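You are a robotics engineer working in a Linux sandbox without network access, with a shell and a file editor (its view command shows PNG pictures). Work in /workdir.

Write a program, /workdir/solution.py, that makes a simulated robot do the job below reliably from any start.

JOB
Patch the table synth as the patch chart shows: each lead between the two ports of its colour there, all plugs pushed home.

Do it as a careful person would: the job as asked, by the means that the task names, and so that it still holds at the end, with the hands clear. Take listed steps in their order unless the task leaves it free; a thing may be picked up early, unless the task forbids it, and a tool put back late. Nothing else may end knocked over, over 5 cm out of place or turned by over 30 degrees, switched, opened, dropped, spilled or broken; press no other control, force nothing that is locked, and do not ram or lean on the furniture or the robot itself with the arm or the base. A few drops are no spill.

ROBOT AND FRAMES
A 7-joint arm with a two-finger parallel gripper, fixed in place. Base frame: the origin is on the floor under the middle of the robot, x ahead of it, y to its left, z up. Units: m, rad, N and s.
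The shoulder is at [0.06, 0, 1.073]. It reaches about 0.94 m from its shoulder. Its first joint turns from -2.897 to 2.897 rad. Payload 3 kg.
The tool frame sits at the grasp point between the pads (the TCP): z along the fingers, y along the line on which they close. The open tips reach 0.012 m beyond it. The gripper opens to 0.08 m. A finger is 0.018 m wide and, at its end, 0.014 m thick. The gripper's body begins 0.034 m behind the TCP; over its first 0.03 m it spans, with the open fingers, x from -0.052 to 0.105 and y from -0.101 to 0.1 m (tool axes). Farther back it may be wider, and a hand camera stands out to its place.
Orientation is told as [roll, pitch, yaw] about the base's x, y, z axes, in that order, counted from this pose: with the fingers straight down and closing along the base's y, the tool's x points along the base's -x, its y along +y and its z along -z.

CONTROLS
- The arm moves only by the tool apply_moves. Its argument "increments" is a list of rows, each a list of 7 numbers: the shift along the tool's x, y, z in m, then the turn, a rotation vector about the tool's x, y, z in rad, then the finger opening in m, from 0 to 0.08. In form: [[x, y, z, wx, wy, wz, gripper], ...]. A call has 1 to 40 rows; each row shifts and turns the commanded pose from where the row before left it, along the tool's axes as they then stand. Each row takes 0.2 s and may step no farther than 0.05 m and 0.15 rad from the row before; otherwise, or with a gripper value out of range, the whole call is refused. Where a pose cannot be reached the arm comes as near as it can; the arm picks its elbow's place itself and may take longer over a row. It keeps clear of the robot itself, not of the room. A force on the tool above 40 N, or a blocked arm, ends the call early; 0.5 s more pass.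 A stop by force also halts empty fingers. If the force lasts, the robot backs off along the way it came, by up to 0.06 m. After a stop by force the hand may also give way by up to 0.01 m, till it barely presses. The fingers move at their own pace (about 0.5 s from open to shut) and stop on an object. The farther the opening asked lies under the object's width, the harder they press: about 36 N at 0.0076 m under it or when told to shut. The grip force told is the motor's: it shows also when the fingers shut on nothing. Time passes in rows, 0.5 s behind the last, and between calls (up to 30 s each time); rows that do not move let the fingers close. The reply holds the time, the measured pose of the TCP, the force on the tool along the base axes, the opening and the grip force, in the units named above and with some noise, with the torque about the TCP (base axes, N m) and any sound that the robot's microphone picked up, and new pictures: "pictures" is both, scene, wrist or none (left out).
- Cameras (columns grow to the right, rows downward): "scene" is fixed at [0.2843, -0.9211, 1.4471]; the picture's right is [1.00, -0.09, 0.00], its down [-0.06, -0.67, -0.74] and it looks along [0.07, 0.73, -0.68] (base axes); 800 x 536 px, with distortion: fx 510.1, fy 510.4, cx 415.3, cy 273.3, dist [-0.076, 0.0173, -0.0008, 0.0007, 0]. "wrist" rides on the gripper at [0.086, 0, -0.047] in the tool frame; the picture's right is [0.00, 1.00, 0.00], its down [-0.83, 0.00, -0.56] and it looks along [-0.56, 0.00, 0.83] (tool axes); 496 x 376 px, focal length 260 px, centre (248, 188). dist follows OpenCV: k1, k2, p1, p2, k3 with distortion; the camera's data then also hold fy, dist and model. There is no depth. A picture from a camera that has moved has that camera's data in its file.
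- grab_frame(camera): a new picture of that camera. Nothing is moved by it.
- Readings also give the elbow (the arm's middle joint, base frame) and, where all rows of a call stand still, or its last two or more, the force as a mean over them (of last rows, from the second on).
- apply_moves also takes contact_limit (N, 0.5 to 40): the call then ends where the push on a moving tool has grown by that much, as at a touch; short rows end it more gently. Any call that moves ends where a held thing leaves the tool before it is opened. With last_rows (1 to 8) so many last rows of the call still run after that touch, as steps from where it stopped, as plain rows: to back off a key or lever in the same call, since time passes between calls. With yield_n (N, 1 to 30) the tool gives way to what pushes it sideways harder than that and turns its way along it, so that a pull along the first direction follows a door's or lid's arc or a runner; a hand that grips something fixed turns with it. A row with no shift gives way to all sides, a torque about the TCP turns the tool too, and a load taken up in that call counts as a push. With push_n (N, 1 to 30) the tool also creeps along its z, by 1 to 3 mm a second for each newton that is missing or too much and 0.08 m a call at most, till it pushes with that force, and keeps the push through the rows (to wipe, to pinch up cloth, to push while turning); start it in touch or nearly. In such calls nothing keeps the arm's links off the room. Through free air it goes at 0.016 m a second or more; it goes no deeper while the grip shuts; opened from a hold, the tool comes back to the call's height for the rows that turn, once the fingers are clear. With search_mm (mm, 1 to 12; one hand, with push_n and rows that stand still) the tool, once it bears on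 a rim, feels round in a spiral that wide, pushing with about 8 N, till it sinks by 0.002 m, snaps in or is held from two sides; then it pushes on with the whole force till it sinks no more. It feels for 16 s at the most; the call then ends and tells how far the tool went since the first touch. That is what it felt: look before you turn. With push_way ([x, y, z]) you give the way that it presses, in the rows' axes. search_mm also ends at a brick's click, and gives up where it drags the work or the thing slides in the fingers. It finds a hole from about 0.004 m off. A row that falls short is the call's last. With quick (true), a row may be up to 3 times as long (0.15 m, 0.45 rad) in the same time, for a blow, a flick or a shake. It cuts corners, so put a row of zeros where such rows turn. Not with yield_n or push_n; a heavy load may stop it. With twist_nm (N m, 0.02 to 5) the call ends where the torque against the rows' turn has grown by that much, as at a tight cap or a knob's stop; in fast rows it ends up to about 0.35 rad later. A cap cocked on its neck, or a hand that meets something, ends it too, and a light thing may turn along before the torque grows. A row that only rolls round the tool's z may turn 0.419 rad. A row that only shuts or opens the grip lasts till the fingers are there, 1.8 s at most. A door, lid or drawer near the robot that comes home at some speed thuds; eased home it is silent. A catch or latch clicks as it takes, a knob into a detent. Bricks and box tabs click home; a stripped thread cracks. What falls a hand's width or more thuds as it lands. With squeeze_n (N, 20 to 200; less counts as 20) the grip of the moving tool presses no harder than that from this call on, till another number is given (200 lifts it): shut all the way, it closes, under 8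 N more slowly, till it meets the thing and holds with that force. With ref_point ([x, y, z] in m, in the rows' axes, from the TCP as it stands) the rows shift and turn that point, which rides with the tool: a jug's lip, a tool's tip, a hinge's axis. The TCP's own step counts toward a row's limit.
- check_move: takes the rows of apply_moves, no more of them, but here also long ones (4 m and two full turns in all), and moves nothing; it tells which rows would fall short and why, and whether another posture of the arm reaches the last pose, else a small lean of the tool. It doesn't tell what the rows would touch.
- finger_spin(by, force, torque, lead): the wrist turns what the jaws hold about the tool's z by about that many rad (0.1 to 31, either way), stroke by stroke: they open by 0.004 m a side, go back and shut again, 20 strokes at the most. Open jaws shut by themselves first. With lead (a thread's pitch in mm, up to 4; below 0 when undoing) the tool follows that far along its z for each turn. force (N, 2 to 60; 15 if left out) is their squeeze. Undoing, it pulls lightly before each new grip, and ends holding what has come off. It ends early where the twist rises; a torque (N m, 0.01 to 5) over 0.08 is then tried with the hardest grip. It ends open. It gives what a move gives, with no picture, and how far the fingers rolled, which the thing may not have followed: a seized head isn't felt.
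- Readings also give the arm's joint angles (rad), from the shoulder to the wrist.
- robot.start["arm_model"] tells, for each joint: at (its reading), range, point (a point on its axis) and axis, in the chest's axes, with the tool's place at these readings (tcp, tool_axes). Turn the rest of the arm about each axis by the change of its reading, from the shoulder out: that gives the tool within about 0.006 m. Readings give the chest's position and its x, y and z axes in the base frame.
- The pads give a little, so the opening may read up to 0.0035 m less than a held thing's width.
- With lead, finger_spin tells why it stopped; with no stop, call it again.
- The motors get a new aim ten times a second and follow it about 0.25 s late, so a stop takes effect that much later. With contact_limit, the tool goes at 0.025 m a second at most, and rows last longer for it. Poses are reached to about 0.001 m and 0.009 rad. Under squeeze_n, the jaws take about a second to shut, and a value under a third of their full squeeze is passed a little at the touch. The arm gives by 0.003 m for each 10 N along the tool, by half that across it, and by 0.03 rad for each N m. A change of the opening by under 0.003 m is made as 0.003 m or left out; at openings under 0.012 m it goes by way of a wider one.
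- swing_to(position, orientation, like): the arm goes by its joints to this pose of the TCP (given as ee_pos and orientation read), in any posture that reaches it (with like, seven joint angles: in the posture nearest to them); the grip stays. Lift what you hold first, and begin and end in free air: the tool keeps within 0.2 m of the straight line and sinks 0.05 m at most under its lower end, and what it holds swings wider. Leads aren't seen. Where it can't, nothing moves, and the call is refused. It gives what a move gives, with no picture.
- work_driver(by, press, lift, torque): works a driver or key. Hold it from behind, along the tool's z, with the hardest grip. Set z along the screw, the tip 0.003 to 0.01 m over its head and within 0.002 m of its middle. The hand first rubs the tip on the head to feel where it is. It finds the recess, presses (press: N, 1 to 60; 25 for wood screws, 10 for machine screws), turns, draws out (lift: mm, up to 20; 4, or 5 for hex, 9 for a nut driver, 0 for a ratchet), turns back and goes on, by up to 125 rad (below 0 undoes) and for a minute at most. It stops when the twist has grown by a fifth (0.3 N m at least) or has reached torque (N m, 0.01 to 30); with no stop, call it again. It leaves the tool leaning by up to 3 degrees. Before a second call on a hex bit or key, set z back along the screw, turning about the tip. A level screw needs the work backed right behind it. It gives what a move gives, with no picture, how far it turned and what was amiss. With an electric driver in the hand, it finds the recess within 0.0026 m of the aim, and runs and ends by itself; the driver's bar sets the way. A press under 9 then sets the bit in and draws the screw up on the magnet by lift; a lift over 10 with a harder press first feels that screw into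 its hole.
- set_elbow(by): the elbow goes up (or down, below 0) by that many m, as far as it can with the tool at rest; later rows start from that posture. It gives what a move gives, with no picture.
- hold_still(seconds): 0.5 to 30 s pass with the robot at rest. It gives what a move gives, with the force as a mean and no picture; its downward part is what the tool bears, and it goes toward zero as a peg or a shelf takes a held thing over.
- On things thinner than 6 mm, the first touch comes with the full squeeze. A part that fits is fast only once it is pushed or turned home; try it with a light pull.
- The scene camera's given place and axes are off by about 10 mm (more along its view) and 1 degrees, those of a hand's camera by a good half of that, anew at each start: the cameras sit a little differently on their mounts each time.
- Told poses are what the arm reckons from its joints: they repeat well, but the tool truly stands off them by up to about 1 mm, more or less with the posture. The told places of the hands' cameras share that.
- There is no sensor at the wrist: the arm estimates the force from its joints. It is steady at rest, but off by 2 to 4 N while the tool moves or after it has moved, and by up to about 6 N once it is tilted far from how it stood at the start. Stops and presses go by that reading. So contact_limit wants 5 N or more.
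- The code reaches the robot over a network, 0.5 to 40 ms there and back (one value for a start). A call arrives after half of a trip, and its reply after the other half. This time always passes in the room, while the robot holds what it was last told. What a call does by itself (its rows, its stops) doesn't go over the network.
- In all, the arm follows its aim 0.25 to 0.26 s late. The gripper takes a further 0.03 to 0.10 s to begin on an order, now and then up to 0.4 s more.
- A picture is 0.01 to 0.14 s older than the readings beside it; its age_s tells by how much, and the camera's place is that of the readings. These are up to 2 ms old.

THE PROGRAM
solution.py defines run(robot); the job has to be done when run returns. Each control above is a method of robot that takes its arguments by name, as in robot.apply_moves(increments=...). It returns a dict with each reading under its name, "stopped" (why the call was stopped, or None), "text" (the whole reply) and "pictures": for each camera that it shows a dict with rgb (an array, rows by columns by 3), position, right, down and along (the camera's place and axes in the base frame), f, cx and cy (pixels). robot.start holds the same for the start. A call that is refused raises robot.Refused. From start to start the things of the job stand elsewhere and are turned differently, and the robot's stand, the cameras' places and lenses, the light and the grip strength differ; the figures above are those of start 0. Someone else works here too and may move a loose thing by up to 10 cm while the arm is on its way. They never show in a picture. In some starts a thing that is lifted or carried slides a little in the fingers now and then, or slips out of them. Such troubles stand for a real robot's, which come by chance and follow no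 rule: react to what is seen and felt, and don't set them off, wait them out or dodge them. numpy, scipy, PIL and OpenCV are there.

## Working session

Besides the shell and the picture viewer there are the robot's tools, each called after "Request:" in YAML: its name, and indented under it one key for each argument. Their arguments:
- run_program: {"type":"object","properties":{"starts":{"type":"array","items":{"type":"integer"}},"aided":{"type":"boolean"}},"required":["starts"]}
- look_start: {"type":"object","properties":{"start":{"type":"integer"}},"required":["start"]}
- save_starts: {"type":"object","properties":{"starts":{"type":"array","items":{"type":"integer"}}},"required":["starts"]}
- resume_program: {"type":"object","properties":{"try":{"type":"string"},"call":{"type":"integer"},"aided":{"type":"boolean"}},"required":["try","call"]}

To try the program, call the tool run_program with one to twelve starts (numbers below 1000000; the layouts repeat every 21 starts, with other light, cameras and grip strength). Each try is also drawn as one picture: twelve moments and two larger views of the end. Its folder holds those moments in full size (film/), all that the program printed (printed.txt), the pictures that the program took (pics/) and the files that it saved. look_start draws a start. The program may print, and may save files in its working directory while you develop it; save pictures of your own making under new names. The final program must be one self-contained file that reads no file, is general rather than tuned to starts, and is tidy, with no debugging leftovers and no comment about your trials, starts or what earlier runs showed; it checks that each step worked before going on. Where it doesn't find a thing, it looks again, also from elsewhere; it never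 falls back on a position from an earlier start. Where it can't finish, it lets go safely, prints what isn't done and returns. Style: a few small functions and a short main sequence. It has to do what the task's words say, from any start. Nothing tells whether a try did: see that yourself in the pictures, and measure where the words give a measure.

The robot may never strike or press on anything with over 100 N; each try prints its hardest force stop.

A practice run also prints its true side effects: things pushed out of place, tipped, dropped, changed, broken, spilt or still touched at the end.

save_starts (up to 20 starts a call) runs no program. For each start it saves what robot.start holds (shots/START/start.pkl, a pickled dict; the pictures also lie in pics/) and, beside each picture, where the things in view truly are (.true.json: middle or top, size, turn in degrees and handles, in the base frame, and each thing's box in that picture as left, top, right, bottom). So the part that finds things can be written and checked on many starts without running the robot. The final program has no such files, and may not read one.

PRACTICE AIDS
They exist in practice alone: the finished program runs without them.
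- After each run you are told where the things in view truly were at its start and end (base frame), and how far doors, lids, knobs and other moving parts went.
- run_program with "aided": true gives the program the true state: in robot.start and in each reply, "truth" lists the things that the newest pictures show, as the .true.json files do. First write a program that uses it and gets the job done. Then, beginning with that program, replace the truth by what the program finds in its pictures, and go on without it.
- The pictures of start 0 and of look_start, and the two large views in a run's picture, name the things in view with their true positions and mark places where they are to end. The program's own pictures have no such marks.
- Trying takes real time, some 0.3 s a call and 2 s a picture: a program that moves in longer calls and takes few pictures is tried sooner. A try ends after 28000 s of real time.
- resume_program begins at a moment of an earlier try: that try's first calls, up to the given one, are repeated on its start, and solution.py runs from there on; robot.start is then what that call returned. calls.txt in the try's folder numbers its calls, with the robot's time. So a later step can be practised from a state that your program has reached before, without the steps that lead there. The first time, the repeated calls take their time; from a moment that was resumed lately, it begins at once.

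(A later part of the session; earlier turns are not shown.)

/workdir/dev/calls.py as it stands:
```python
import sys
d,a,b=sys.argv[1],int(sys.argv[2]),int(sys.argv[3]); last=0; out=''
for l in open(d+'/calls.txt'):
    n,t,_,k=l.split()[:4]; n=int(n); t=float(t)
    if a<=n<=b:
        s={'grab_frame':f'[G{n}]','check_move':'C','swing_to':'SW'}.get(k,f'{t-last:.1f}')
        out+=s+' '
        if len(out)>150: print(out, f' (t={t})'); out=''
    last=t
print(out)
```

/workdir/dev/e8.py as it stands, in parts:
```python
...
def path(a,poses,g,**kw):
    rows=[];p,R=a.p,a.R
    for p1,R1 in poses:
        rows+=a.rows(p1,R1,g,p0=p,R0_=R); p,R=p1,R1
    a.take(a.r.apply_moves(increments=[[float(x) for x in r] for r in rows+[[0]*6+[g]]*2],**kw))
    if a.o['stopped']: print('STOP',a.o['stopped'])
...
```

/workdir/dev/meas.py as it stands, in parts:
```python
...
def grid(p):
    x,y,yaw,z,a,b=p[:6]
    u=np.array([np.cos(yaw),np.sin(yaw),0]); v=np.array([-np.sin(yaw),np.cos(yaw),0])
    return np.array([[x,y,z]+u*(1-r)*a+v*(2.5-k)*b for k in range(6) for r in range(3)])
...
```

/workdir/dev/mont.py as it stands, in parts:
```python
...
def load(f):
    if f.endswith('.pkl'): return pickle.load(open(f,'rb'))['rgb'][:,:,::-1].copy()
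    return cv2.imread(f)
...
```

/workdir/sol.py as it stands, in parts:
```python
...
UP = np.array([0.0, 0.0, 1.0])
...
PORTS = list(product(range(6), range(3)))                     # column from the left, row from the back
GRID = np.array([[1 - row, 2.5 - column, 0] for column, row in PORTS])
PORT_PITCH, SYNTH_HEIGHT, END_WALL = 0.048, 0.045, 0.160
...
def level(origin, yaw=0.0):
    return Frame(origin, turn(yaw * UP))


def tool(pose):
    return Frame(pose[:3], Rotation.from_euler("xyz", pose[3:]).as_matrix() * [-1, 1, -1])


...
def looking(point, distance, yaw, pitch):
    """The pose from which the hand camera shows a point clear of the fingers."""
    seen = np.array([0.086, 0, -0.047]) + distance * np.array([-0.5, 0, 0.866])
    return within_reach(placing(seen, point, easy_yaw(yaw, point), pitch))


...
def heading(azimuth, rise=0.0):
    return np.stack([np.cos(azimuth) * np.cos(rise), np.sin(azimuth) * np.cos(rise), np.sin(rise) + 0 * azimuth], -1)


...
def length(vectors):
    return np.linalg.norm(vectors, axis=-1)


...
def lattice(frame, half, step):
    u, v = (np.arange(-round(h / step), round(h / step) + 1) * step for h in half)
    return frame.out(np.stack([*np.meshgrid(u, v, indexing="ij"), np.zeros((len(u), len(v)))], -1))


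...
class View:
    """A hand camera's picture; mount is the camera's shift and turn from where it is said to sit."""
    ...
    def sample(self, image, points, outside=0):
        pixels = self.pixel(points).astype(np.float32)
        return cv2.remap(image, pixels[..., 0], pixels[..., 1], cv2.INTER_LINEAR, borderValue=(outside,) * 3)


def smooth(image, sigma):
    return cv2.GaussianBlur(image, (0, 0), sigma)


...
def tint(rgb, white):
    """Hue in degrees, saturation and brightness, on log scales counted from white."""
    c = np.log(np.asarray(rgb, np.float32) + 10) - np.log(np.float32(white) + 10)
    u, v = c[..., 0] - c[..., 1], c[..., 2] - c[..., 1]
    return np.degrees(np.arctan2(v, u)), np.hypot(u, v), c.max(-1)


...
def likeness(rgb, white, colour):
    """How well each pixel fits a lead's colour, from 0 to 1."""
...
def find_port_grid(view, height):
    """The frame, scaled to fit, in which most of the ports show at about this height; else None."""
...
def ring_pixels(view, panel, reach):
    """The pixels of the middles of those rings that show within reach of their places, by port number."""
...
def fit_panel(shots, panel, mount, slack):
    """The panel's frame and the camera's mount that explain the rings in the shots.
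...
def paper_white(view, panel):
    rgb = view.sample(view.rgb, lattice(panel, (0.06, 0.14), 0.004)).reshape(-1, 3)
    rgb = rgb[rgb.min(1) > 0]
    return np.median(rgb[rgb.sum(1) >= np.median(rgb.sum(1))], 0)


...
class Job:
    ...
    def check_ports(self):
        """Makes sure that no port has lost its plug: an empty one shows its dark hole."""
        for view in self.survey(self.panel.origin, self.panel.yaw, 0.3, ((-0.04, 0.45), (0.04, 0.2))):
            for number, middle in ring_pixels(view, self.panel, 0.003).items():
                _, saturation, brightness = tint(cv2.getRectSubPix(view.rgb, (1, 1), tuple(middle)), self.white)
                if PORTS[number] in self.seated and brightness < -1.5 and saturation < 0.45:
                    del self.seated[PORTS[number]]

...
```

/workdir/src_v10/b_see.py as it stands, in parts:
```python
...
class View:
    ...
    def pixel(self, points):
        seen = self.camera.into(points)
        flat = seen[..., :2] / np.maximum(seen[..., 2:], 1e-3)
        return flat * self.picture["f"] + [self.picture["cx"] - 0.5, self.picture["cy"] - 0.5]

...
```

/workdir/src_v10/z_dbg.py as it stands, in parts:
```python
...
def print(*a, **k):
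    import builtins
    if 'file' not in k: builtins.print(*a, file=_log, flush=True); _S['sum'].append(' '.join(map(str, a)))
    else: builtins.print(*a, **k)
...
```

View /workdir/v/a.png

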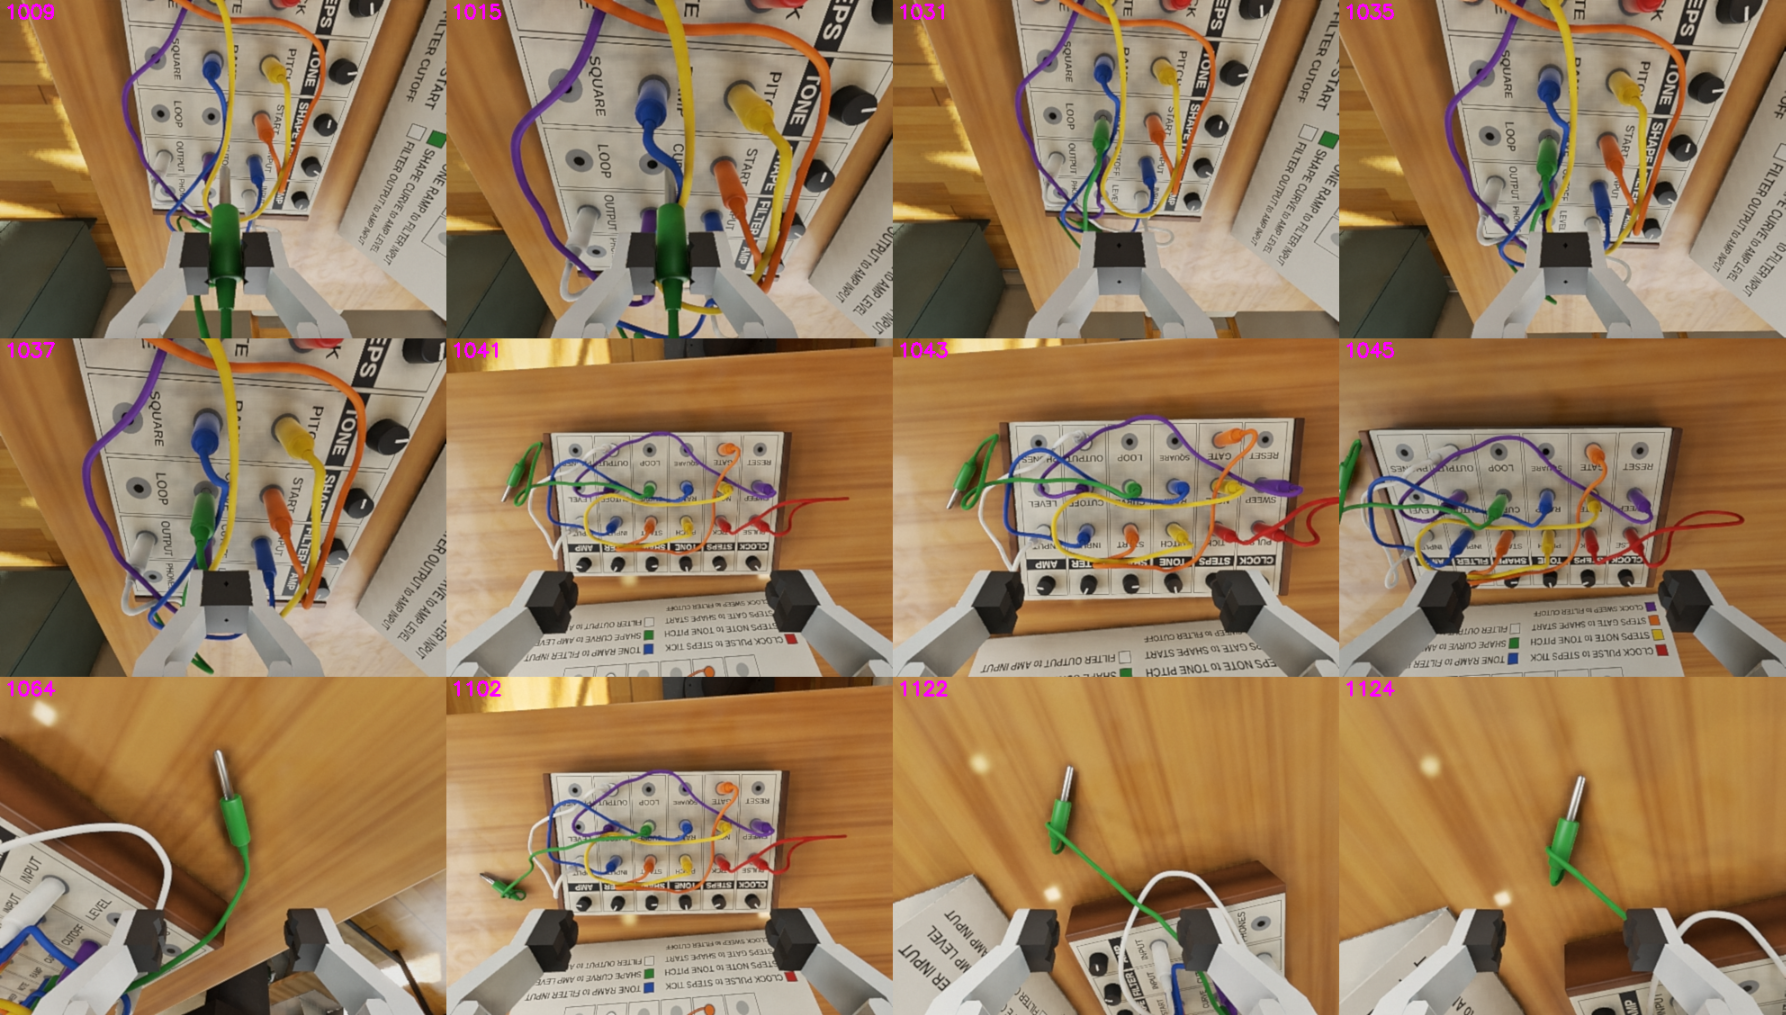

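```bash
cd /workdir && ls -ld --time-style=full-iso runs/041* runs/042*/film.png runs/042*/calls.txt runs/042*/pics/000_wrist.png | awk '{print $7,$9}' | sort; nproc; cat runs/042_start636/pics/1043_wrist.json; cat dev/mkres.py; cat dev/xr.py | head -60
```

```text
00:00:00.000000000 runs/042_start630/calls.txt
00:00:00.000000000 runs/042_start630/film.png
00:00:00.000000000 runs/042_start630/pics/000_wrist.png
00:00:00.000000000 runs/042_start633/calls.txt
00:00:00.000000000 runs/042_start633/film.png
00:00:00.000000000 runs/042_start633/pics/000_wrist.png
00:00:00.000000000 runs/042_start635/calls.txt
00:00:00.000000000 runs/042_start635/film.png
00:00:00.000000000 runs/042_start635/pics/000_wrist.png
00:00:00.000000000 runs/042_start636/calls.txt
00:00:00.000000000 runs/042_start636/film.png
00:00:00.000000000 runs/042_start636/pics/000_wrist.png
00:00:00.000000000 runs/042_start637/calls.txt
00:00:00.000000000 runs/042_start637/film.png
00:00:00.000000000 runs/042_start637/pics/000_wrist.png
00:00:00.000000000 runs/042_start639/calls.txt
00:00:00.000000000 runs/042_start639/film.png
00:00:00.000000000 runs/042_start639/pics/000_wrist.png
00:00:00.000000000 runs/042_start640/calls.txt
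00:00:00.000000000 runs/042_start640/film.png
00:00:00.000000000 runs/042_start640/pics/000_wrist.png
00:00:00.000000000 runs/042_start642/calls.txt
00:00:00.000000000 runs/042_start642/film.png
00:00:00.000000000 runs/042_start642/pics/000_wrist.png
00:00:00.000000000 runs/042_start643/calls.txt
00:00:00.000000000 runs/042_start643/film.png
00:00:00.000000000 runs/042_start643/pics/000_wrist.png
00:00:00.000000000 runs/042_start644/calls.txt
00:00:00.000000000 runs/042_start644/film.png
00:00:00.000000000 runs/042_start644/pics/000_wrist.png
00:00:00.000000000 runs/042_start648/calls.txt
00:00:00.000000000 runs/042_start648/film.png
00:00:00.000000000 runs/042_start648/pics/000_wrist.png
00:00:00.000000000 runs/042_start649/calls.txt
00:00:00.000000000 runs/042_start649/film.png
00:00:00.000000000 runs/042_start649/pics/000_wrist.png
13:16:27.941578091 runs/041_start429
2
{"position": [0.405, -0.2757, 1.028], "right": [0.0693, 0.9976, 0.0025], "down": [0.9877, -0.0689, 0.1402], "along": [0.1401, -0.0072, -0.9901], "f": 260.2, "cx": 248.0, "cy": 188.0, "age_s": 0.111}# mkres.py PKL BODYFILE -> dev/xr.py : restores the job's state from a picture's record and runs body(job)
import sys,pickle,numpy as np
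p=pickle.load(open(sys.argv[1],'rb')); T=lambda a: 'np.array(%r)'%np.asarray(a).tolist()
open('dev/xr.py','w').write(f'''

def run(robot):
    job = Job(robot)
    job.panel = level({T(p['panel'][0])}, {float(p['panel'][1])!r}); job.chart = Frame({T(p['chart'][0])}, {T(p['chart'][1])})
    job.white = {T(p['white'])}; job.seated = dict.fromkeys({list(p['seated'])!r}, True); job.arm.mount = {T(p['mount'])}
    job.patch = {{'red':[(0,0),(1,0)],'yellow':[(1,1),(2,0)],'orange':[(1,2),(3,0)],'purple':[(0,1),(4,1)],'blue':[(2,1),(4,0)],'green':[(3,1),(5,1)],'white':[(4,2),(5,0)]}}
    job.loose = {{c: [] for c in job.patch}}; job.lanes = np.array([[-0.08, 0.25, 0], [0.17, 0.25, 0], [-0.08, -0.25, 0], [0.17, -0.25, 0]])
    body(job)

'''+open(sys.argv[2]).read())


def run(robot):
    job = Job(robot)
    job.panel = level(np.array([0.31250881560232985, 0.3834954806524438, 0.7739096585229346]), 0.9052995189690525); job.chart = Frame(np.array([0.37632764371867305, 0.5953892335064763, 0.7289096585229345]), np.array([[0.3590193596707617, -0.6960031591353487, -0.6218397718506037], [0.3480015795676745, 0.7180387193415231, -0.6027564169254352], [0.8660254037844386, 0.0, 0.5000000000000002]]))
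    job.white = np.array([197.0, 183.0, 162.0]); job.seated = dict.fromkeys([], True); job.arm.mount = np.array([-0.007582374745653889, -0.003986759649310038, 0.005305220052377414, -0.0037349964179396104, -0.0014774186833766375, -0.0063327631806694385])
    job.patch = {'red':[(0,0),(1,0)],'yellow':[(1,1),(2,0)],'orange':[(1,2),(3,0)],'purple':[(0,1),(4,1)],'blue':[(2,1),(4,0)],'green':[(3,1),(5,1)],'white':[(4,2),(5,0)]}
    job.loose = {c: [] for c in job.patch}; job.lanes = np.array([[-0.08, 0.25, 0], [0.17, 0.25, 0], [-0.08, -0.25, 0], [0.17, -0.25, 0]])
    body(job)

def body(job):
    arm = job.arm; arm.opening = SHUT; L(arm.reading['text'])
    note = arm.note
    def n2(r):
        o = note(r)
        if r['stopped']: L(r['text'])
        return o
    arm.note = n2
    arm.look()
    job.push_home((1, 1), np.array([0.0093, -0.0003, 0.045])); arm.look()
```

```bash
cd /workdir && python3 - <<'E'
import cv2,numpy as np
ims=[]
for n,(x,y) in (('1037',(225,170)),('1035',(230,150)),('1045',(180,185)),('1013',(235,200))):
    im=cv2.imread(f'runs/042_start636/pics/{n}_wrist.png')
    ims.append(cv2.resize(im[y-100:y+100,x-70:x+70],None,fx=3,fy=3,interpolation=cv2.INTER_CUBIC))
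cv2.imwrite('v/a.png',np.hstack(ims))
E
grep -l "regrip" runs/03*/log.txt runs/02*/log.txt 2>/dev/null; grep -l "pull_out" runs/03*/log.txt runs/02*/log.txt 2>/dev/null
```

```text
runs/032_start47/log.txt
runs/032_start52/log.txt
runs/032_start79/log.txt
runs/035_start79/log.txt
runs/036_start224/log.txt
runs/036_start225/log.txt
runs/036_start229/log.txt
runs/026_start53/log.txt
runs/027_start62/log.txt
runs/030_start60/log.txt
runs/036_start223/log.txt
runs/026_start53/log.txt
runs/027_start57/log.txt
runs/027_start58/log.txt
runs/027_start60/log.txt
```

View /workdir/v/a.png

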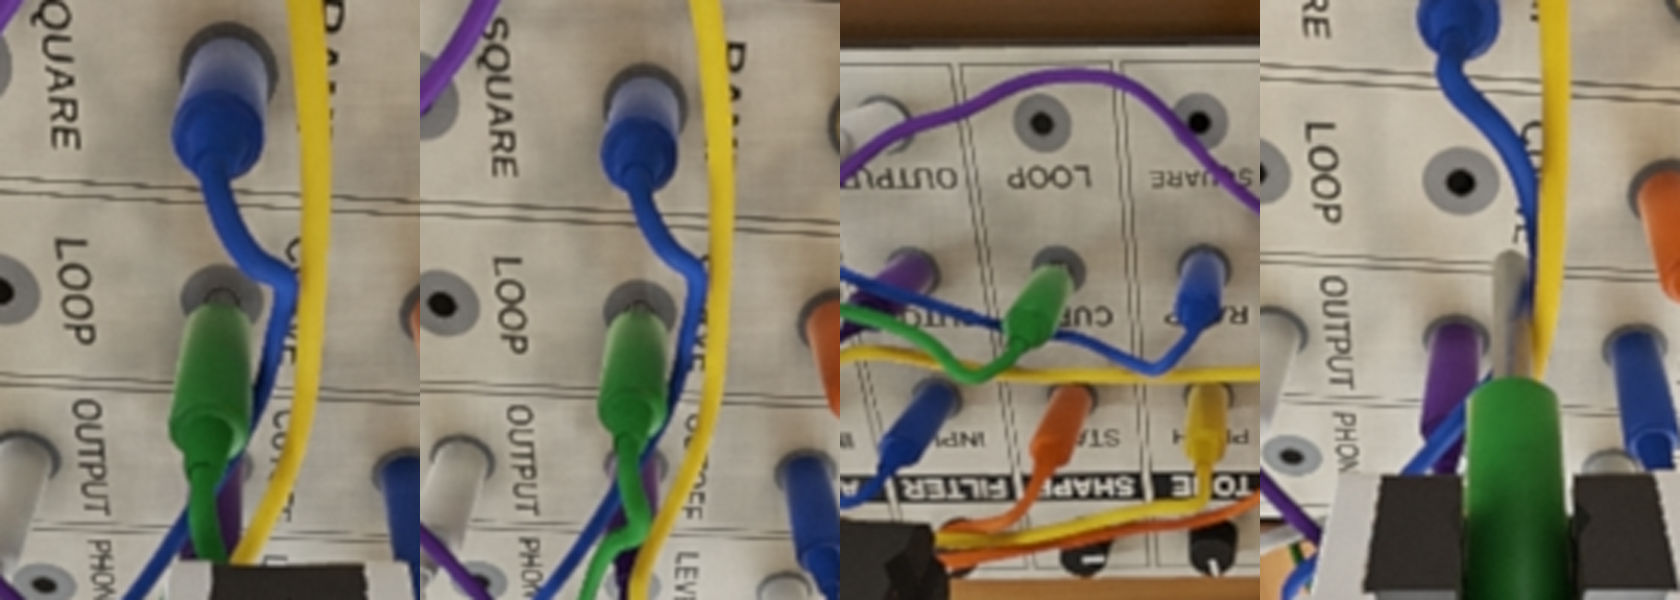

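```bash
cd /workdir && for r in 032_start47 035_start79 036_start224 036_start225 036_start229; do echo == $r; grep -B6 -A9 "> regrip" runs/$r/log.txt | cut -c1-190 | sed 's/ q \[.*//' ; done; echo; grep -B12 -A12 "> pull_out" runs/036_start223/log.txt | cut -c1-190
```

```text
== 032_start47
< find_pin [0.9946, 0.0006, 0.0718] cpu 0.0
< measure_tip [-0.0018  0.0003  0.0652] cpu 0.3
> enter [[3, 1], [-0.0018  0.0003  0.0652], -0.4829, -0.0630] call 535 t 1079.8
   536 {} [0.3264, 0.3722, 0.8457] [0.003, -0.063, -0.48] F [0.3, 2.1, -0.4] 0.0  stopped in row 2: the held thing left the tool; the commanded pose is now t
< enter True cpu 0.0
> push_home [[3, 1], [-0.0018  0.0003  0.0652]] call 538 t 1083.6
> regrip [[3, 1]] call 539 t 1084.5
! regrip: a plug slipped out
! patch_plug: a plug slipped out
green a plug slipped out
> recover [green] call 543 t 1091.8
> put_down [green] call 543 t 1091.8
  landing (4, 1) [0.6006 0.2596 0.7295]
   544 {'contact_limit': 10, 'squeeze_n': 20} [0.3293, 0.3702, 0.8639] [0.002, -0.004, -0.478] F [-1.8, 2.8, -4.8] 0.0029  stopped in row 12: the force on the tool changed by as much as was 
   546 {'contact_limit': 10, 'squeeze_n': 20} [0.3366, 0.3654, 0.8549] [0.0, -0.003, -0.475] F [-2.0, 3.9, -4.4] 0.0029  stopped in row 4: the force on the tool changed by as much as was ask
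   548 {'contact_limit': 10, 'squeeze_n': 20} [0.3388, 0.3646, 0.8524] [-0.003, -0.002, -0.47] F [-3.8, 2.7, -3.7] 0.0029  stopped in row 5: the force on the tool changed by as much as was a
== 035_start79
   141 {'contact_limit': 6} [0.4258, 0.0699, 0.8287] [0.003, -0.049, -0.297] F [0.2, -0.8, 0.6] 0.0123  stopped in row 7: the force on the tool changed by as much as was asked; th
< enter True cpu 0.0
> push_home [[4, 2], [-0.0026  0.0004  0.0644]] call 141 t 370.7
   142 {'push_n': 14.0, 'yield_n': 3} [0.4231, 0.0704, 0.826] [0.003, -0.052, -0.296] F [-0.9, -1.6, 6.5] 0.0123  None
   143 {'push_n': 14.0, 'yield_n': 3} [0.4226, 0.0708, 0.8198] [0.004, -0.052, -0.293] F [-3.4, -1.0, 10.0] 0.0122  None
   144 {'push_n': 29.0, 'yield_n': 3} [0.4164, 0.0718, 0.8105] [0.005, -0.044, -0.289] F [-2.5, 0.7, 1.7] 0.0  stopped in row 5: the held thing left the tool; the commanded pose is now t
> regrip [[4, 2]] call 145 t 376.4
< regrip [0.    0.    0.056] cpu 0.0
> push_home [[4, 2], [0.    0.    0.056]] call 149 t 384.3
   150 {'push_n': 14.0, 'yield_n': 3} [0.4312, 0.0681, 0.8171] [0.005, 0.002, -0.283] F [-2.7, 0.0, 11.8] 0.0122  None
   151 {'push_n': 14.0, 'yield_n': 3} [0.4315, 0.0681, 0.8146] [0.007, 0.002, -0.283] F [-1.5, 0.0, 8.9] 0.0122  None
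   152 {'push_n': 27.9, 'yield_n': 3} [0.4313, 0.0682, 0.8104] [0.005, -0.002, -0.283] F [-2.7, -0.4, 24.7] 0.0122 snap None
   153 {} [0.4309, 0.0683, 0.8103] [0.003, -0.004, -0.283] F [-1.4, -1.9, 9.9] 0.0122  None
> come_free [] call 155 t 393.5
> patch_plug [white] call 156 t 400.9
> pick [white] call 156 t 400.9
--
< enter True cpu 0.0
> push_home [[4, 1], [-0.0007 -0.0009  0.0647]] call 239 t 607.5
   240 {'push_n': 14.0, 'yield_n': 3} [0.4608, 0.1036, 0.8308] [0.001, -0.086, -0.288] F [-3.7, -1.3, 13.0] 0.0124  None
   241 {'push_n': 14.0} [0.4616, 0.1029, 0.8313] [0.002, 0.005, -0.281] F [-16.3, 2.6, 16.7] 0.0124  None
   242 {'push_n': 14.0, 'yield_n': 3} [0.4609, 0.1029, 0.8307] [0.002, 0.003, -0.285] F [-3.9, 0.1, 13.3] 0.0124  None
   243 {'push_n': 14.0} [0.4541, 0.1042, 0.8229] [-0.007, -0.035, -0.279] F [-1.8, -0.5, -0.3] 0.0004  stopped in row 5: the force on the tool passed its limit at 50 N (the readi
> regrip [[4, 1]] call 244 t 614.4
< regrip [0.    0.    0.056] cpu 0.0
> push_home [[4, 1], [0.    0.    0.056]] call 248 t 622.1
   249 {'push_n': 14.0, 'yield_n': 3} [0.468, 0.1005, 0.8142] [-0.005, 0.002, -0.277] F [-2.5, -0.4, 9.5] 0.0124  None
   250 {'push_n': 28.5, 'yield_n': 3} [0.4672, 0.1005, 0.8031] [-0.002, -0.002, -0.279] F [-6.9, -0.6, 21.6] 0.0126 snap None
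   251 {} [0.4672, 0.1005, 0.8031] [-0.004, -0.004, -0.279] F [-4.1, -0.2, 13.7] 0.0126  None
> come_free [] call 253 t 629.5
> patch_plug [purple] call 254 t 637.3
> pick [purple] call 254 t 637.3
> locate [purple] call 254 t 637.3
== 036_start224
< enter True cpu 0.0
> push_home [[1, 2], [-0.0055  0.0006  0.0659]] call 433 t 1060.0
   434 {'push_n': 14.0, 'yield_n': 3} [0.3792, -0.1454, 0.8268] [-0.005, -0.009, 1.346] F [0.0, -1.8, 8.7] 0.0129  None
   435 {'push_n': 14.0, 'yield_n': 3} [0.3787, -0.1456, 0.8248] [-0.004, -0.009, 1.346] F [0.2, -2.6, 10.3] 0.0126  None
   436 {'push_n': 29.0, 'yield_n': 3} [0.3778, -0.1479, 0.8138] [-0.007, -0.009, 1.342] F [-1.0, -5.5, 16.1] 0.012  None
   437 {'push_n': 29.0, 'yield_n': 3} [0.3761, -0.1519, 0.8081] [-0.007, -0.002, 1.339] F [1.3, -1.7, -1.3] 0.0  stopped in row 3: the held thing left the tool; the commanded pose is now t
> regrip [[1, 2]] call 438 t 1066.7
< regrip [0.    0.    0.056] cpu 0.0
> push_home [[1, 2], [0.    0.    0.056]] call 442 t 1074.7
   443 {'push_n': 14.0, 'yield_n': 3} [0.3805, -0.1386, 0.8142] [0.0, -0.006, 1.34] F [-0.4, -1.0, 9.8] 0.0126 snap None
> come_free [] call 446 t 1080.4
> patch_plug [orange] call 447 t 1087.3
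  reach 449 swing_to [-0.382, -0.445, -0.017, 2.187, -0.014, 1.398, -0.764] N
> pick [orange] call 449 t 1092.8
> locate [orange] call 449 t 1092.8
  pic 074_locate
== 036_start225
> push_home [[4, 2], [-0.0034 -0.0001  0.0661]] call 733 t 1820.6
   734 {'push_n': 14.0, 'yield_n': 3} [0.3165, -0.1724, 0.8304] [-0.002, -0.045, -1.167] F [0.9, 0.2, 10.2] 0.0124  None
   735 {'push_n': 14.0} [0.3161, -0.1735, 0.8307] [-0.004, 0.042, -1.162] F [-6.8, 13.7, 18.0] 0.0124  None
   736 {'push_n': 14.0, 'yield_n': 3} [0.3164, -0.173, 0.8305] [-0.007, 0.039, -1.166] F [-3.1, 1.6, 14.3] 0.0124  None
   737 {'push_n': 14.0} [0.314, -0.1665, 0.8189] [-0.003, -0.121, -1.176] F [1.7, -3.4, 11.7] 0.0122  None
   738 {'push_n': 29.0, 'yield_n': 3} [0.3115, -0.1625, 0.8093] [-0.003, -0.11, -1.173] F [-0.9, -0.2, -0.5] 0.0  stopped in row 4: the held thing left the tool; the commanded pose is now t
> regrip [[4, 2]] call 739 t 1829.6
< regrip [0.    0.    0.056] cpu 0.0
> push_home [[4, 2], [0.    0.    0.056]] call 743 t 1837.5
   744 {'push_n': 14.0, 'yield_n': 3} [0.3187, -0.1778, 0.8108] [0.002, -0.003, -1.169] F [-1.1, -0.7, 13.3] 0.0126 snap None
> come_free [] call 747 t 1844.9
> patch_plug [white] call 748 t 1852.0
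  reach 750 swing_to [-0.592, -0.44, -0.005, 2.178, -0.009, 1.408, -0.77] N
> pick [white] call 750 t 1860.5
> locate [white] call 750 t 1860.5
  pic 168_locate
== 036_start229
< enter True cpu 0.0
> push_home [[1, 2], [-0.0048 -0.0001  0.0639]] call 241 t 607.8
   242 {'push_n': 14.0, 'yield_n': 3} [0.4033, -0.1027, 0.8266] [-0.003, -0.026, 1.152] F [0.4, 0.1, 10.5] 0.0125  None
   243 {'push_n': 14.0} [0.4035, -0.102, 0.8271] [0.0, 0.055, 1.147] F [-5.9, -12.8, 14.5] 0.0125  None
   244 {'push_n': 14.0, 'yield_n': 3} [0.4034, -0.1021, 0.8269] [-0.002, 0.054, 1.154] F [-0.6, -2.3, 13.0] 0.0125  None
   245 {'push_n': 14.0} [0.3995, -0.108, 0.8207] [0.011, -0.013, 1.146] F [-1.5, -2.0, 0.2] 0.0  stopped in row 6: the held thing left the tool; the commanded pose is now t
> regrip [[1, 2]] call 246 t 614.9
< regrip [0.    0.    0.056] cpu 0.0
> push_home [[1, 2], [0.    0.    0.056]] call 250 t 622.3
   251 {'push_n': 14.0, 'yield_n': 3} [0.406, -0.0965, 0.8157] [0.0, -0.003, 1.147] F [-3.3, 0.0, 12.2] 0.0125  None
   252 {'push_n': 29.0, 'yield_n': 3} [0.4058, -0.0962, 0.8048] [-0.005, -0.005, 1.147] F [-1.7, 0.3, 16.6] 0.0125 snap None
   253 {} [0.4056, -0.0961, 0.8048] [-0.005, -0.005, 1.147] F [0.0, 0.3, 11.1] 0.0125  None
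> come_free [] call 255 t 629.9
> patch_plug [orange] call 256 t 637.5
> pick [orange] call 256 t 637.5
> locate [orange] call 256 t 637.5

   304 {'contact_limit': 6} [0.4055, -0.2316, 0.8378] [-0.005, 0.065, -1.417] F [0.4, -1.1, 0.0] 0.0129  stopped in row 5: the force on the tool changed by as much as was asked; th
   305 {'push_n': 10.0, 'yield_n': 3} [0.4059, -0.2333, 0.837] [-0.005, 0.059, -1.415] F [-0.2, -3.3, 10.3] 0.0129  None
   310 {'contact_limit': 6} [0.403, -0.2349, 0.8363] [0.002, 0.059, -1.419] F [0.5, -0.6, 1.4] 0.0129  stopped in row 5: the force on the tool changed by as much as was asked; th
   311 {'push_n': 10.0, 'yield_n': 3} [0.4037, -0.236, 0.8355] [-0.003, 0.054, -1.418] F [0.0, -2.9, 9.3] 0.0129  None
< enter True cpu 0.1
> push_home [[5, 1], [-0.0099  0.0005  0.0659]] call 311 t 733.4 q [-0.506, 0.134, -0.091, 2.642, 0.124, 0.408, 0.707]
   312 {'push_n': 14.0, 'yield_n': 3} [0.404, -0.2375, 0.8346] [-0.003, 0.052, -1.418] F [-1.2, -4.1, 12.6] 0.0129  None
   313 {'push_n': 14.0} [0.4043, -0.2427, 0.832] [-0.002, 0.134, -1.414] F [3.1, -3.4, 10.1] 0.0126  None
   314 {'push_n': 14.0, 'yield_n': 3} [0.4034, -0.2416, 0.8227] [-0.005, 0.141, -1.416] F [2.1, -1.8, 2.0] 0.0126  None
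   315 {'push_n': 21.0, 'yield_n': 3} [0.4037, -0.2439, 0.8069] [-0.002, 0.14, -1.415] F [0.7, -3.1, 6.7] 0.0126  None
   316 {'push_n': 25.7, 'yield_n': 3} [0.4046, -0.2479, 0.7939] [0.012, 0.157, -1.422] F [2.9, -1.7, 16.2] 0.0123  None
   317 {} [0.4047, -0.2478, 0.7937] [0.013, 0.151, -1.422] F [4.9, -5.2, 8.5] 0.0123  None
> pull_out [[5, 1], [-0.0099  0.0005  0.0659]] call 317 t 742.0 q [-0.593, 0.29, -0.028, 2.553, 0.316, 0.415, 0.506]
> twist [[5, 1], -9] call 317 t 742.0 q [-0.593, 0.29, -0.028, 2.553, 0.316, 0.415, 0.506]
   318 {'push_n': 9.0} [0.404, -0.2458, 0.8395] [-0.002, 0.15, -1.419] F [-0.7, 0.5, -1.4] 0.0123  None
< pull_out True cpu 0.0
> measure_tip [[5, 1], [-0.0059  0.      0.0599], -1.4140] call 318 t 746.8 q [-0.538, 0.15, -0.093, 2.576, 0.236, 0.536, 0.579]
  pic 053_measure_tip
! measure_tip: a plug does not stand in the fingers
! patch_plug: a plug does not stand in the fingers
green a plug does not stand in the fingers
> recover [green] call 322 t 757.0 q [-0.532, 0.176, -0.073, 2.691, 0.038, 0.271, 0.77]
> put_down [green] call 322 t 757.0 q [-0.532, 0.176, -0.073, 2.691, 0.038, 0.271, 0.77]
  landing (3, 1) [ 0.4461 -0.384   0.7286]
> come_free [] call 334 t 789.3 q [-0.379, 0.67, -0.508, 2.115, -1.695, -0.028, -0.822]
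```

```bash
cd /workdir && cat > dev/t50.py <<'E'
import sys,json,glob,pickle; sys.path.insert(0,'.')
from sol import *
np.set_printoptions(precision=2,suppress=True,linewidth=200)
PATCH={'red':[(0,0),(1,0)],'yellow':[(1,1),(2,0)],'orange':[(1,2),(3,0)],'purple':[(0,1),(4,1)],'blue':[(2,1),(4,0)],'green':[(3,1),(5,1)],'white':[(4,2),(5,0)]}
def pic(d,n):
    j=json.load(open(f'{d}/pics/{n:03d}_wrist.json')); j['rgb']=cv2.imread(f'{d}/pics/{n:03d}_wrist.png')[...,::-1].copy(); j['position']=np.array(j['position']); return j
def setup(d):
    ns=sorted(int(f.split('/')[-1].split('_')[0]) for f in glob.glob(d+'/pics/*_wrist.png'))
    k=1
    while True:
        view=View(pic(d,ns[k]),np.zeros(6)); grid=find_port_grid(view,0.775); k+=1
        if grid: break
    slack = np.r_[[0.1] * 4, [0.03] * 3, [0.04] * 3]
    shots=[(view.picture, ring_pixels(view, grid, 0.006))]
    panel,mount=fit_panel(shots, level(grid.origin, grid.yaw), np.zeros(6), slack)
    for n in ns[k:k+3]:
        view=View(pic(d,n),mount); shots.append((view.picture, ring_pixels(view,panel,0.02))); panel,mount=fit_panel(shots,panel,mount,slack)
    return ns,panel,mount,paper_white(view,panel)
def pairs(d,ns,panel,mount):
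    want=[]
    for aside,pitch in ((-0.04,0.45),(0.04,0.2)):
        t=panel.origin-0.045*UP+aside*heading(panel.yaw+np.pi/2)
        want.append(tool(looking(t,0.3,panel.yaw,pitch)).out([0.086,0,-0.047]))
    P={n:np.array(json.load(open(f'{d}/pics/{n:03d}_wrist.json'))['position']) for n in ns}
    for a,b in zip(ns,ns[1:]):
        if length(P[a]-want[0])<0.012 and length(P[b]-want[1])<0.012: yield a,[View(pic(d,n),mount) for n in (a,b)]
if __name__=='__main__':
    out=[]
    for d in sorted(glob.glob('runs/042_*')+glob.glob('runs/037_*')):
        ns,panel,mount,white=setup(d)
        for a,views in pairs(d,ns,panel,mount):
            p,_=fit_panel([(views[0].picture,ring_pixels(views[0],panel,0.005))],panel,mount,np.r_[0.01,0.01,0,0.003,np.zeros(6)])
            out.append((d[5:]+f':{a}',[v.picture for v in views],mount,(p.origin,p.yaw),white))
    for d in sorted(glob.glob('runs/036_*')+glob.glob('runs/035_*')):
        fs=sorted(glob.glob(d+'/*check_ports.pkl'))
        for a,b in zip(fs[::2],fs[1::2]):
            A,B=pickle.load(open(a,'rb')),pickle.load(open(b,'rb'))
            out.append((a[5:-16],[A,B],A['mount'],A['panel'],A['white']))
    pickle.dump(out,open('v/checks.pkl','wb')); print(len(out))
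E
time python3 dev/t50.py
cat > dev/t51.py <<'E'
import sys; sys.path.insert(0,'dev')
from t50 import *
rows=[]
for name,pics,mount,(o,y),white in pickle.load(open('v/checks.pkl','rb')):
    panel=level(o,y); views=[View(p,mount) for p in pics]
    rings=[ring_pixels(v,panel,0.003) for v in views]
    s=''
    for colour,ports in PATCH.items():
        likes=[smooth(likeness(v.rgb,white,colour),2.5) for v in views]
        for port in ports:
            n=PORTS.index(port); hole=panel.out(GRID[n]*PORT_PITCH)
            pts=lattice(level(hole+0.033*UP),(0.006,0.006),0.002)
            c=np.min([v.sample(l,pts) for v,l in zip(views,likes)],0).max()
            b=[]
            for v,r in zip(views,rings):
                if n in r:
                    _,sat,br=tint(cv2.getRectSubPix(v.rgb,(1,1),tuple(r[n])),white); b.append(float(br.ravel()[0]) if sat<0.45 else 1)
                else: b.append(2)
            rows.append((name,colour,port,c,*b))
pickle.dump(rows,open('v/rows.pkl','wb'))
E
time python3 dev/t51.py; python3 - <<'E'
import pickle,numpy as np
R=pickle.load(open('/workdir/v/rows.pkl','rb'))
st=lambda r:(r[0].startswith('042_start644') and r[2]==(1,2)) or (r[0].startswith('042_start636') and r[2]==(3,1) and int(r[0].split(':')[1])>1030)
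print('standing'); print([(round(float(r[3]),2),round(r[4],1),round(r[5],1)) for r in R if st(r)])
E=[r for r in R if not st(r) and min(r[4:])<-1.5]
print('dark',len(E),'colour (non-white) sorted top',sorted(round(float(r[3]),2) for r in E if r[1]!='white')[-12:], 'dark in both',sum(max(r[4:])<-1.5 for r in E))
print('dark values',np.percentile([min(r[4:]) for r in E],[0,10,50,90,100]))
N=[r for r in R if not st(r) and min(r[4:])>=-1.5]
print('not dark',len(N),np.percentile([r[3] for r in N],[0,1,2,5,10,50]))
print([(r[0],r[1],r[2],round(float(r[3]),2),round(r[4],1),round(r[5],1)) for r in N if r[3]<0.5])
E
```

```text
132
standing
[(0.99, 1, -0.6), (0.99, 1, -0.6), (0.99, 1, -0.7), (0.99, 1, -0.6), (0.99, 1, -0.6), (0.99, 1, -0.7), (0.99, 1, -0.7), (0.99, 1, -0.8), (0.99, 1, -0.6), (0.99, 1, -0.5), (0.99, 1, -0.6), (0.84, -0.8, -0.1), (0.82, -0.8, -0.1), (0.83, -0.7, -0.2), (0.83, -0.7, -0.1), (0.83, -0.6, -0.2), (0.85, -0.7, -0.1), (0.84, -0.8, -0.3), (0.83, -0.6, -0.3), (0.84, -0.9, -0.2), (0.88, -0.6, -0.1), (0.84, -0.7, -0.1), (0.82, -0.8, -0.2), (0.82, -0.8, -0.1), (0.87, -0.7, -0.1)]
dark 340 colour (non-white) sorted top [0.0, 0.0, 0.0, 0.0, 0.0, 0.0, 0.0, 0.0, 0.0, 0.0, 0.0, 0.02] dark in both 180
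dark values [-2.58254504 -2.22203567 -1.93600893 -1.69441044 -1.56252098]
not dark 1483 [0.00000000e+00 0.00000000e+00 1.25662708e-05 4.30839688e-01
 6.81112242e-01 9.77734923e-01]
[('037_start421:720', 'purple', (4, 1), 0.14, 2, 1), ('037_start422:725', 'purple', (4, 1), 0.35, 2, 1), ('037_start424:784', 'purple', (0, 1), 0.42, 1, 1), ('037_start425:359', 'red', (0, 0), 0.0, 1, 0.1), ('037_start425:359', 'orange', (3, 0), 0.0, 1, 2), ('037_start425:386', 'red', (0, 0), 0.0, 1, 0.1), ('037_start425:386', 'orange', (3, 0), 0.0, 1, 2), ('037_start425:614', 'red', (0, 0), 0.0, 1, 0.1), ('037_start425:614', 'green', (5, 1), 0.0, 1, 1), ('037_start425:645', 'red', (0, 0), 0.0, 1, 2), ('037_start425:645', 'green', (5, 1), 0.0, 1, 1), ('037_start425:689', 'red', (0, 0), 0.0, 1, 0.2), ('037_start425:689', 'green', (5, 1), 0.0, 1, 1), ('037_start425:722', 'red', (0, 0), 0.0, 1, 0.1), ('037_start425:722', 'green', (5, 1), 0.0, 1, 1), ('037_start425:769', 'red', (0, 0), 0.0, 1, 0.1), ('037_start425:802', 'red', (0, 0), 0.0, 1, 0.1), ('037_start425:850', 'red', (0, 0), 0.0, 1, 2), ('037_start429:862', 'red', (1, 0), 0.33, 2, 2), ('037_start429:862', 'purple', (4, 1), 0.48, 2, 1), ('037_start431:746', 'blue', (4, 0), 0.36, 2, 2), ('037_start436:751', 'purple', (0, 1), 0.31, 2, 1), ('042_start633:744', 'orange', (3, 0), 0.46, 2, 1), ('042_start635:358', 'orange', (3, 0), 0.0, 2, 2), ('042_start635:388', 'orange', (3, 0), 0.0, 2, 2), ('042_start635:590', 'red', (0, 0), 0.0, 1, -0.2), ('042_start635:651', 'red', (0, 0), 0.0, 1, -0.1), ('042_start635:822', 'red', (0, 0), 0.0, 1, -0.0), ('042_start635:822', 'purple', (4, 1), 0.44, 1, 2), ('042_start635:866', 'red', (0, 0), 0.0, 1, 2), ('042_start635:866', 'purple', (4, 1), 0.43, 1, 2), ('042_start635:973', 'purple', (4, 1), 0.44, 1, 2), ('042_start636:517',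 'red', (0, 0), 0.0, 1, -0.6), ('042_start636:517', 'green', (5, 1), 0.0, 1, 2), ('042_start636:660', 'green', (5, 1), 0.0, 1, 1), ('042_start636:708', 'green', (5, 1), 0.0, 1, 1), ('042_start636:755', 'green', (5, 1), 0.0, 1, 1), ('042_start636:800', 'green', (5, 1), 0.0, 1, 1), ('042_start636:924', 'green', (5, 1), 0.0, 1, 2), ('042_start636:970', 'green', (5, 1), 0.0, 1, 2), ('042_start636:1043', 'purple', (4, 1), 0.41, 2, 1), ('042_start636:1043', 'green', (5, 1), 0.24, 1, 2), ('042_start636:1104', 'green', (5, 1), 0.0, 1, -1.5), ('042_start636:1210', 'green', (5, 1), 0.0, 1, -1.2), ('042_start636:1258', 'green', (5, 1), 0.46, 1, -1.2), ('042_start636:1308', 'green', (5, 1), 0.05, 1, -1.5), ('042_start636:1462', 'purple', (4, 1), 0.49, 2, 1), ('042_start636:1462', 'green', (5, 1), 0.16, 2, 2), ('042_start636:1474', 'purple', (4, 1), 0.48, 2, 2), ('042_start636:1474', 'green', (5, 1), 0.16, 1, -1.4), ('042_start639:713', 'red', (0, 0), 0.45, 2, 1), ('042_start639:713', 'purple', (4, 1), 0.43, 1, 1), ('042_start642:725', 'purple', (0, 1), 0.45, 2, 1), ('042_start644:865', 'green', (5, 1), 0.45, 1, 1), ('042_start644:921', 'green', (5, 1), 0.42, 2, 1), ('042_start644:978', 'green', (5, 1), 0.4, 1, -0.8), ('042_start644:1032', 'green', (5, 1), 0.38, 1, -0.9), ('042_start644:1044', 'green', (5, 1), 0.38, 1, 1), ('042_start644:1093', 'green', (5, 1), 0.3, 1, 2), ('042_start644:1153', 'green', (5, 1), 0.35, 1, 2), ('042_start644:1207', 'green', (5, 1), 0.31, 1, 1), ('042_start644:1267', 'purple', (0, 1), 0.43, 1, 1), ('042_start644:1267', 'green', (5, 1), 0.38, 1, 1), ('042_start644:1323', 'green', (5, 1), 0.35, 1, 2), ('042_start644:1396', 'green', (5, 1), 0.48, 1, 1), ('035_start46/109', 'red', (1, 0), 0.35, 1, 1), ('035_start47/060', 'green', (5, 1), 0.0, 2, 1), ('035_start47/070',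 'green', (5, 1), 0.0, 2, 1), ('035_start47/089', 'green', (5, 1), 0.0, 2, 1), ('035_start47/099', 'green', (5, 1), 0.0, 2, 1), ('035_start47/132', 'purple', (4, 1), 0.41, 2, 2), ('035_start47/132', 'green', (5, 1), 0.0, 2, 2), ('035_start47/142', 'purple', (4, 1), 0.43, 2, 2), ('035_start47/142', 'green', (5, 1), 0.0, 2, 2), ('035_start47/153', 'purple', (4, 1), 0.49, 2, 2), ('035_start47/153', 'green', (5, 1), 0.0, 2, 2), ('035_start47/201', 'purple', (4, 1), 0.38, 2, 2), ('035_start51/100', 'yellow', (2, 0), 0.0, 1, 1), ('035_start51/100', 'purple', (4, 1), 0.34, 2, 1), ('035_start51/100', 'blue', (4, 0), 0.21, 2, 1), ('035_start51/120', 'purple', (4, 1), 0.32, 2, 2), ('035_start64/109', 'purple', (4, 1), 0.43, 2, 2), ('035_start69/102', 'red', (1, 0), 0.0, 2, 1), ('035_start69/112', 'red', (1, 0), 0.0, 2, 1), ('035_start69/123', 'red', (1, 0), 0.0, 2, 1), ('035_start69/133', 'red', (1, 0), 0.0, 2, 1), ('035_start69/186', 'purple', (4, 1), 0.49, 2, 1), ('035_start69/196', 'purple', (4, 1), 0.49, 2, 1), ('035_start71/109', 'purple', (4, 1), 0.44, 2, 2), ('035_start80/120', 'purple', (0, 1), 0.3, 1, 1), ('036_start210/109', 'purple', (0, 1), 0.46, 2, 2), ('036_start213/109', 'purple', (4, 1), 0.21, 2, 2), ('036_start217/109', 'orange', (3, 0), 0.42, 2, 1), ('036_start222/109', 'purple', (0, 1), 0.36, 2, 2)]
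real	0m29.768s
user	0m28.686s
sys	0m0.713s

real	0m50.238s
user	0m48.268s
sys	0m2.973s
```

```bash
cd /workdir && python3 dev/calls.py runs/042_start635 290 370; ls runs/042_start635/pics | grep png | sed 's/_wrist.png//g' | sort -n | awk '$1>280 && $1<430' | tr '\n' ' '; python3 - <<'E'
import cv2,numpy as np
ims=[]
for d,n in [('636',x) for x in ('1179','1229','1278','1327','1375','1426')]+[('644','538'),('642','725')]:
    im=cv2.imread(f'runs/042_start{d}/pics/{n}_wrist.png'); cv2.putText(im,d+':'+n,(5,20),0,0.7,(255,0,255),2); ims.append(im)
cv2.imwrite('v/a.png',cv2.resize(np.vstack([np.hstack(ims[:4]),np.hstack(ims[4:])]),None,fx=.9,fy=.9))
E
```

```text
4.1 [G291] 1.7 [G293] 3.6 [G295] 2.0 [G297] 8.4 [G299] 1.9 [G301] 3.6 [G303] 2.0 [G305] C 2.7 [G308] 1.2 [G310] 4.2 8.5 1.0 4.3 [G315] 2.6 [G317] 1.7 [G319]   (t=791.4)
4.4 [G321] 1.9 [G323] 12.0 [G325] 2.0 [G327] 8.7 SW 5.4 [G331] 2.0 [G333] C 2.7 [G336] 1.1 [G338] 3.7 8.5 0.9 4.6 [G343] 2.9 [G345] 1.8 [G347] 4.5 [G349]   (t=863.3)
2.0 [G351] 14.4 [G353] 2.0 [G355] 11.0 [G357] 2.0 [G359] C 1.9 [G362] 1.1 [G364] C 1.0 3.7 2.7 0.9 1.0 
283 285 288 290 308 312 314 327 329 331 333 335 337 339 342 344 346 349 351 356 358 360 362 365 367 369 373 375 378 380 386 388 390 392 394 396 398 401 403 406 408 428 
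```

View /workdir/v/a.png

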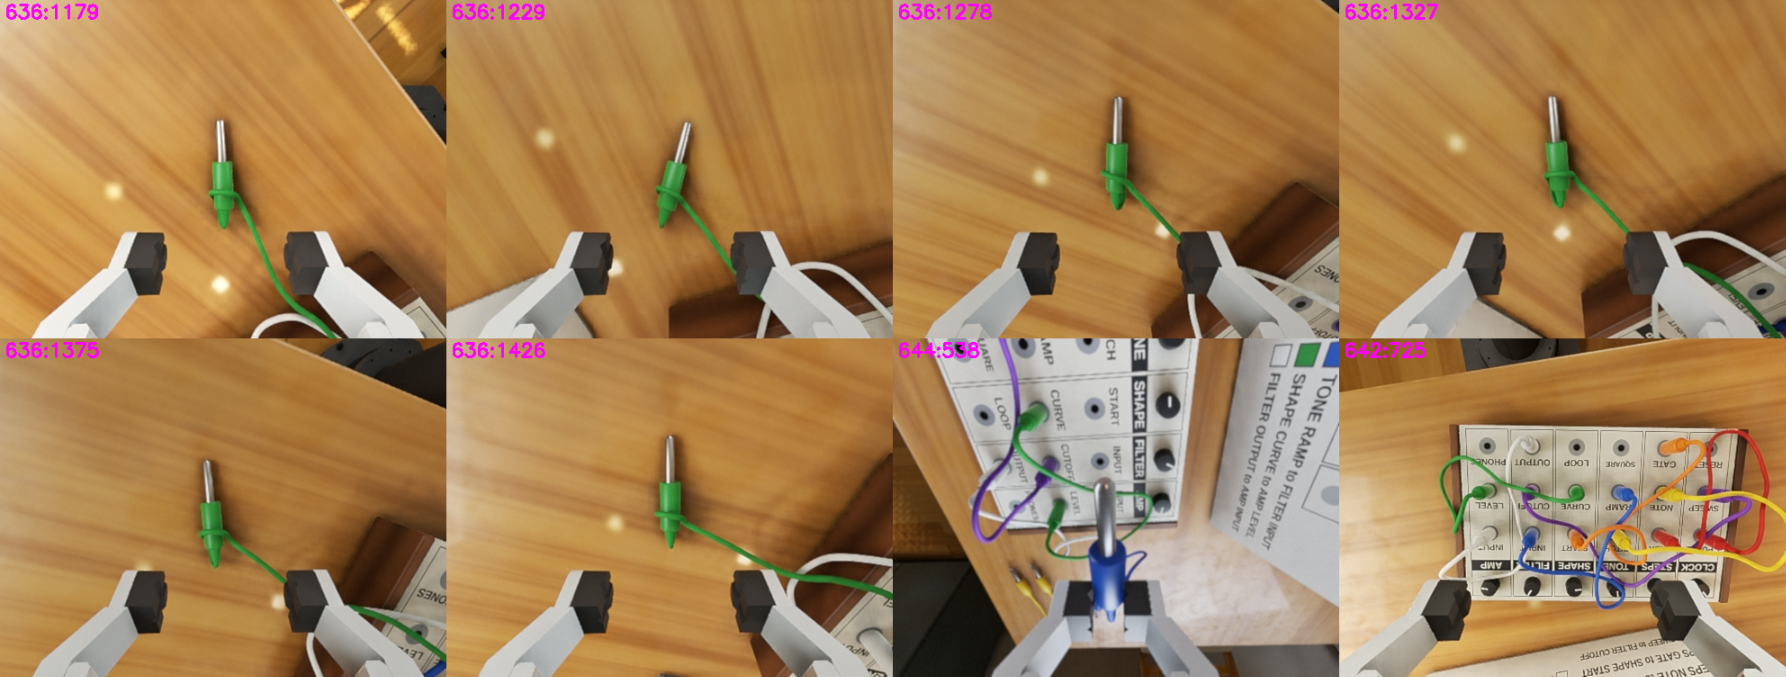

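```bash
cd /workdir && python3 - <<'E'
import sys; sys.path.insert(0,'dev')
from t50 import *
d='runs/042_start642'; ns,panel,mount,white=setup(d)
h=panel.out(GRID[PORTS.index((3,0))]*PORT_PITCH); print(h)
ims=[]
for n in ns:
    v=View(pic(d,n),mount); r=v.camera.origin-h; p=v.pixel(h+0.008*UP)
    if length(r)<0.2 and 40<p[0]<456 and 40<p[1]<260:
        im=cv2.resize(cv2.getRectSubPix(v.rgb,(70,70),tuple(p)),None,fx=3,fy=3,interpolation=cv2.INTER_CUBIC)[...,::-1].copy(); cv2.putText(im,str(n),(5,20),0,0.6,(255,0,255),2); ims.append(im)
ims=ims[-24:]
while len(ims)%8: ims.append(ims[0]*0)
cv2.imwrite('v/a.png',np.vstack([np.hstack(ims[i:i+8]) for i in range(0,len(ims),8)]))
E
```

```text
[0.57 0.09 0.77]
```

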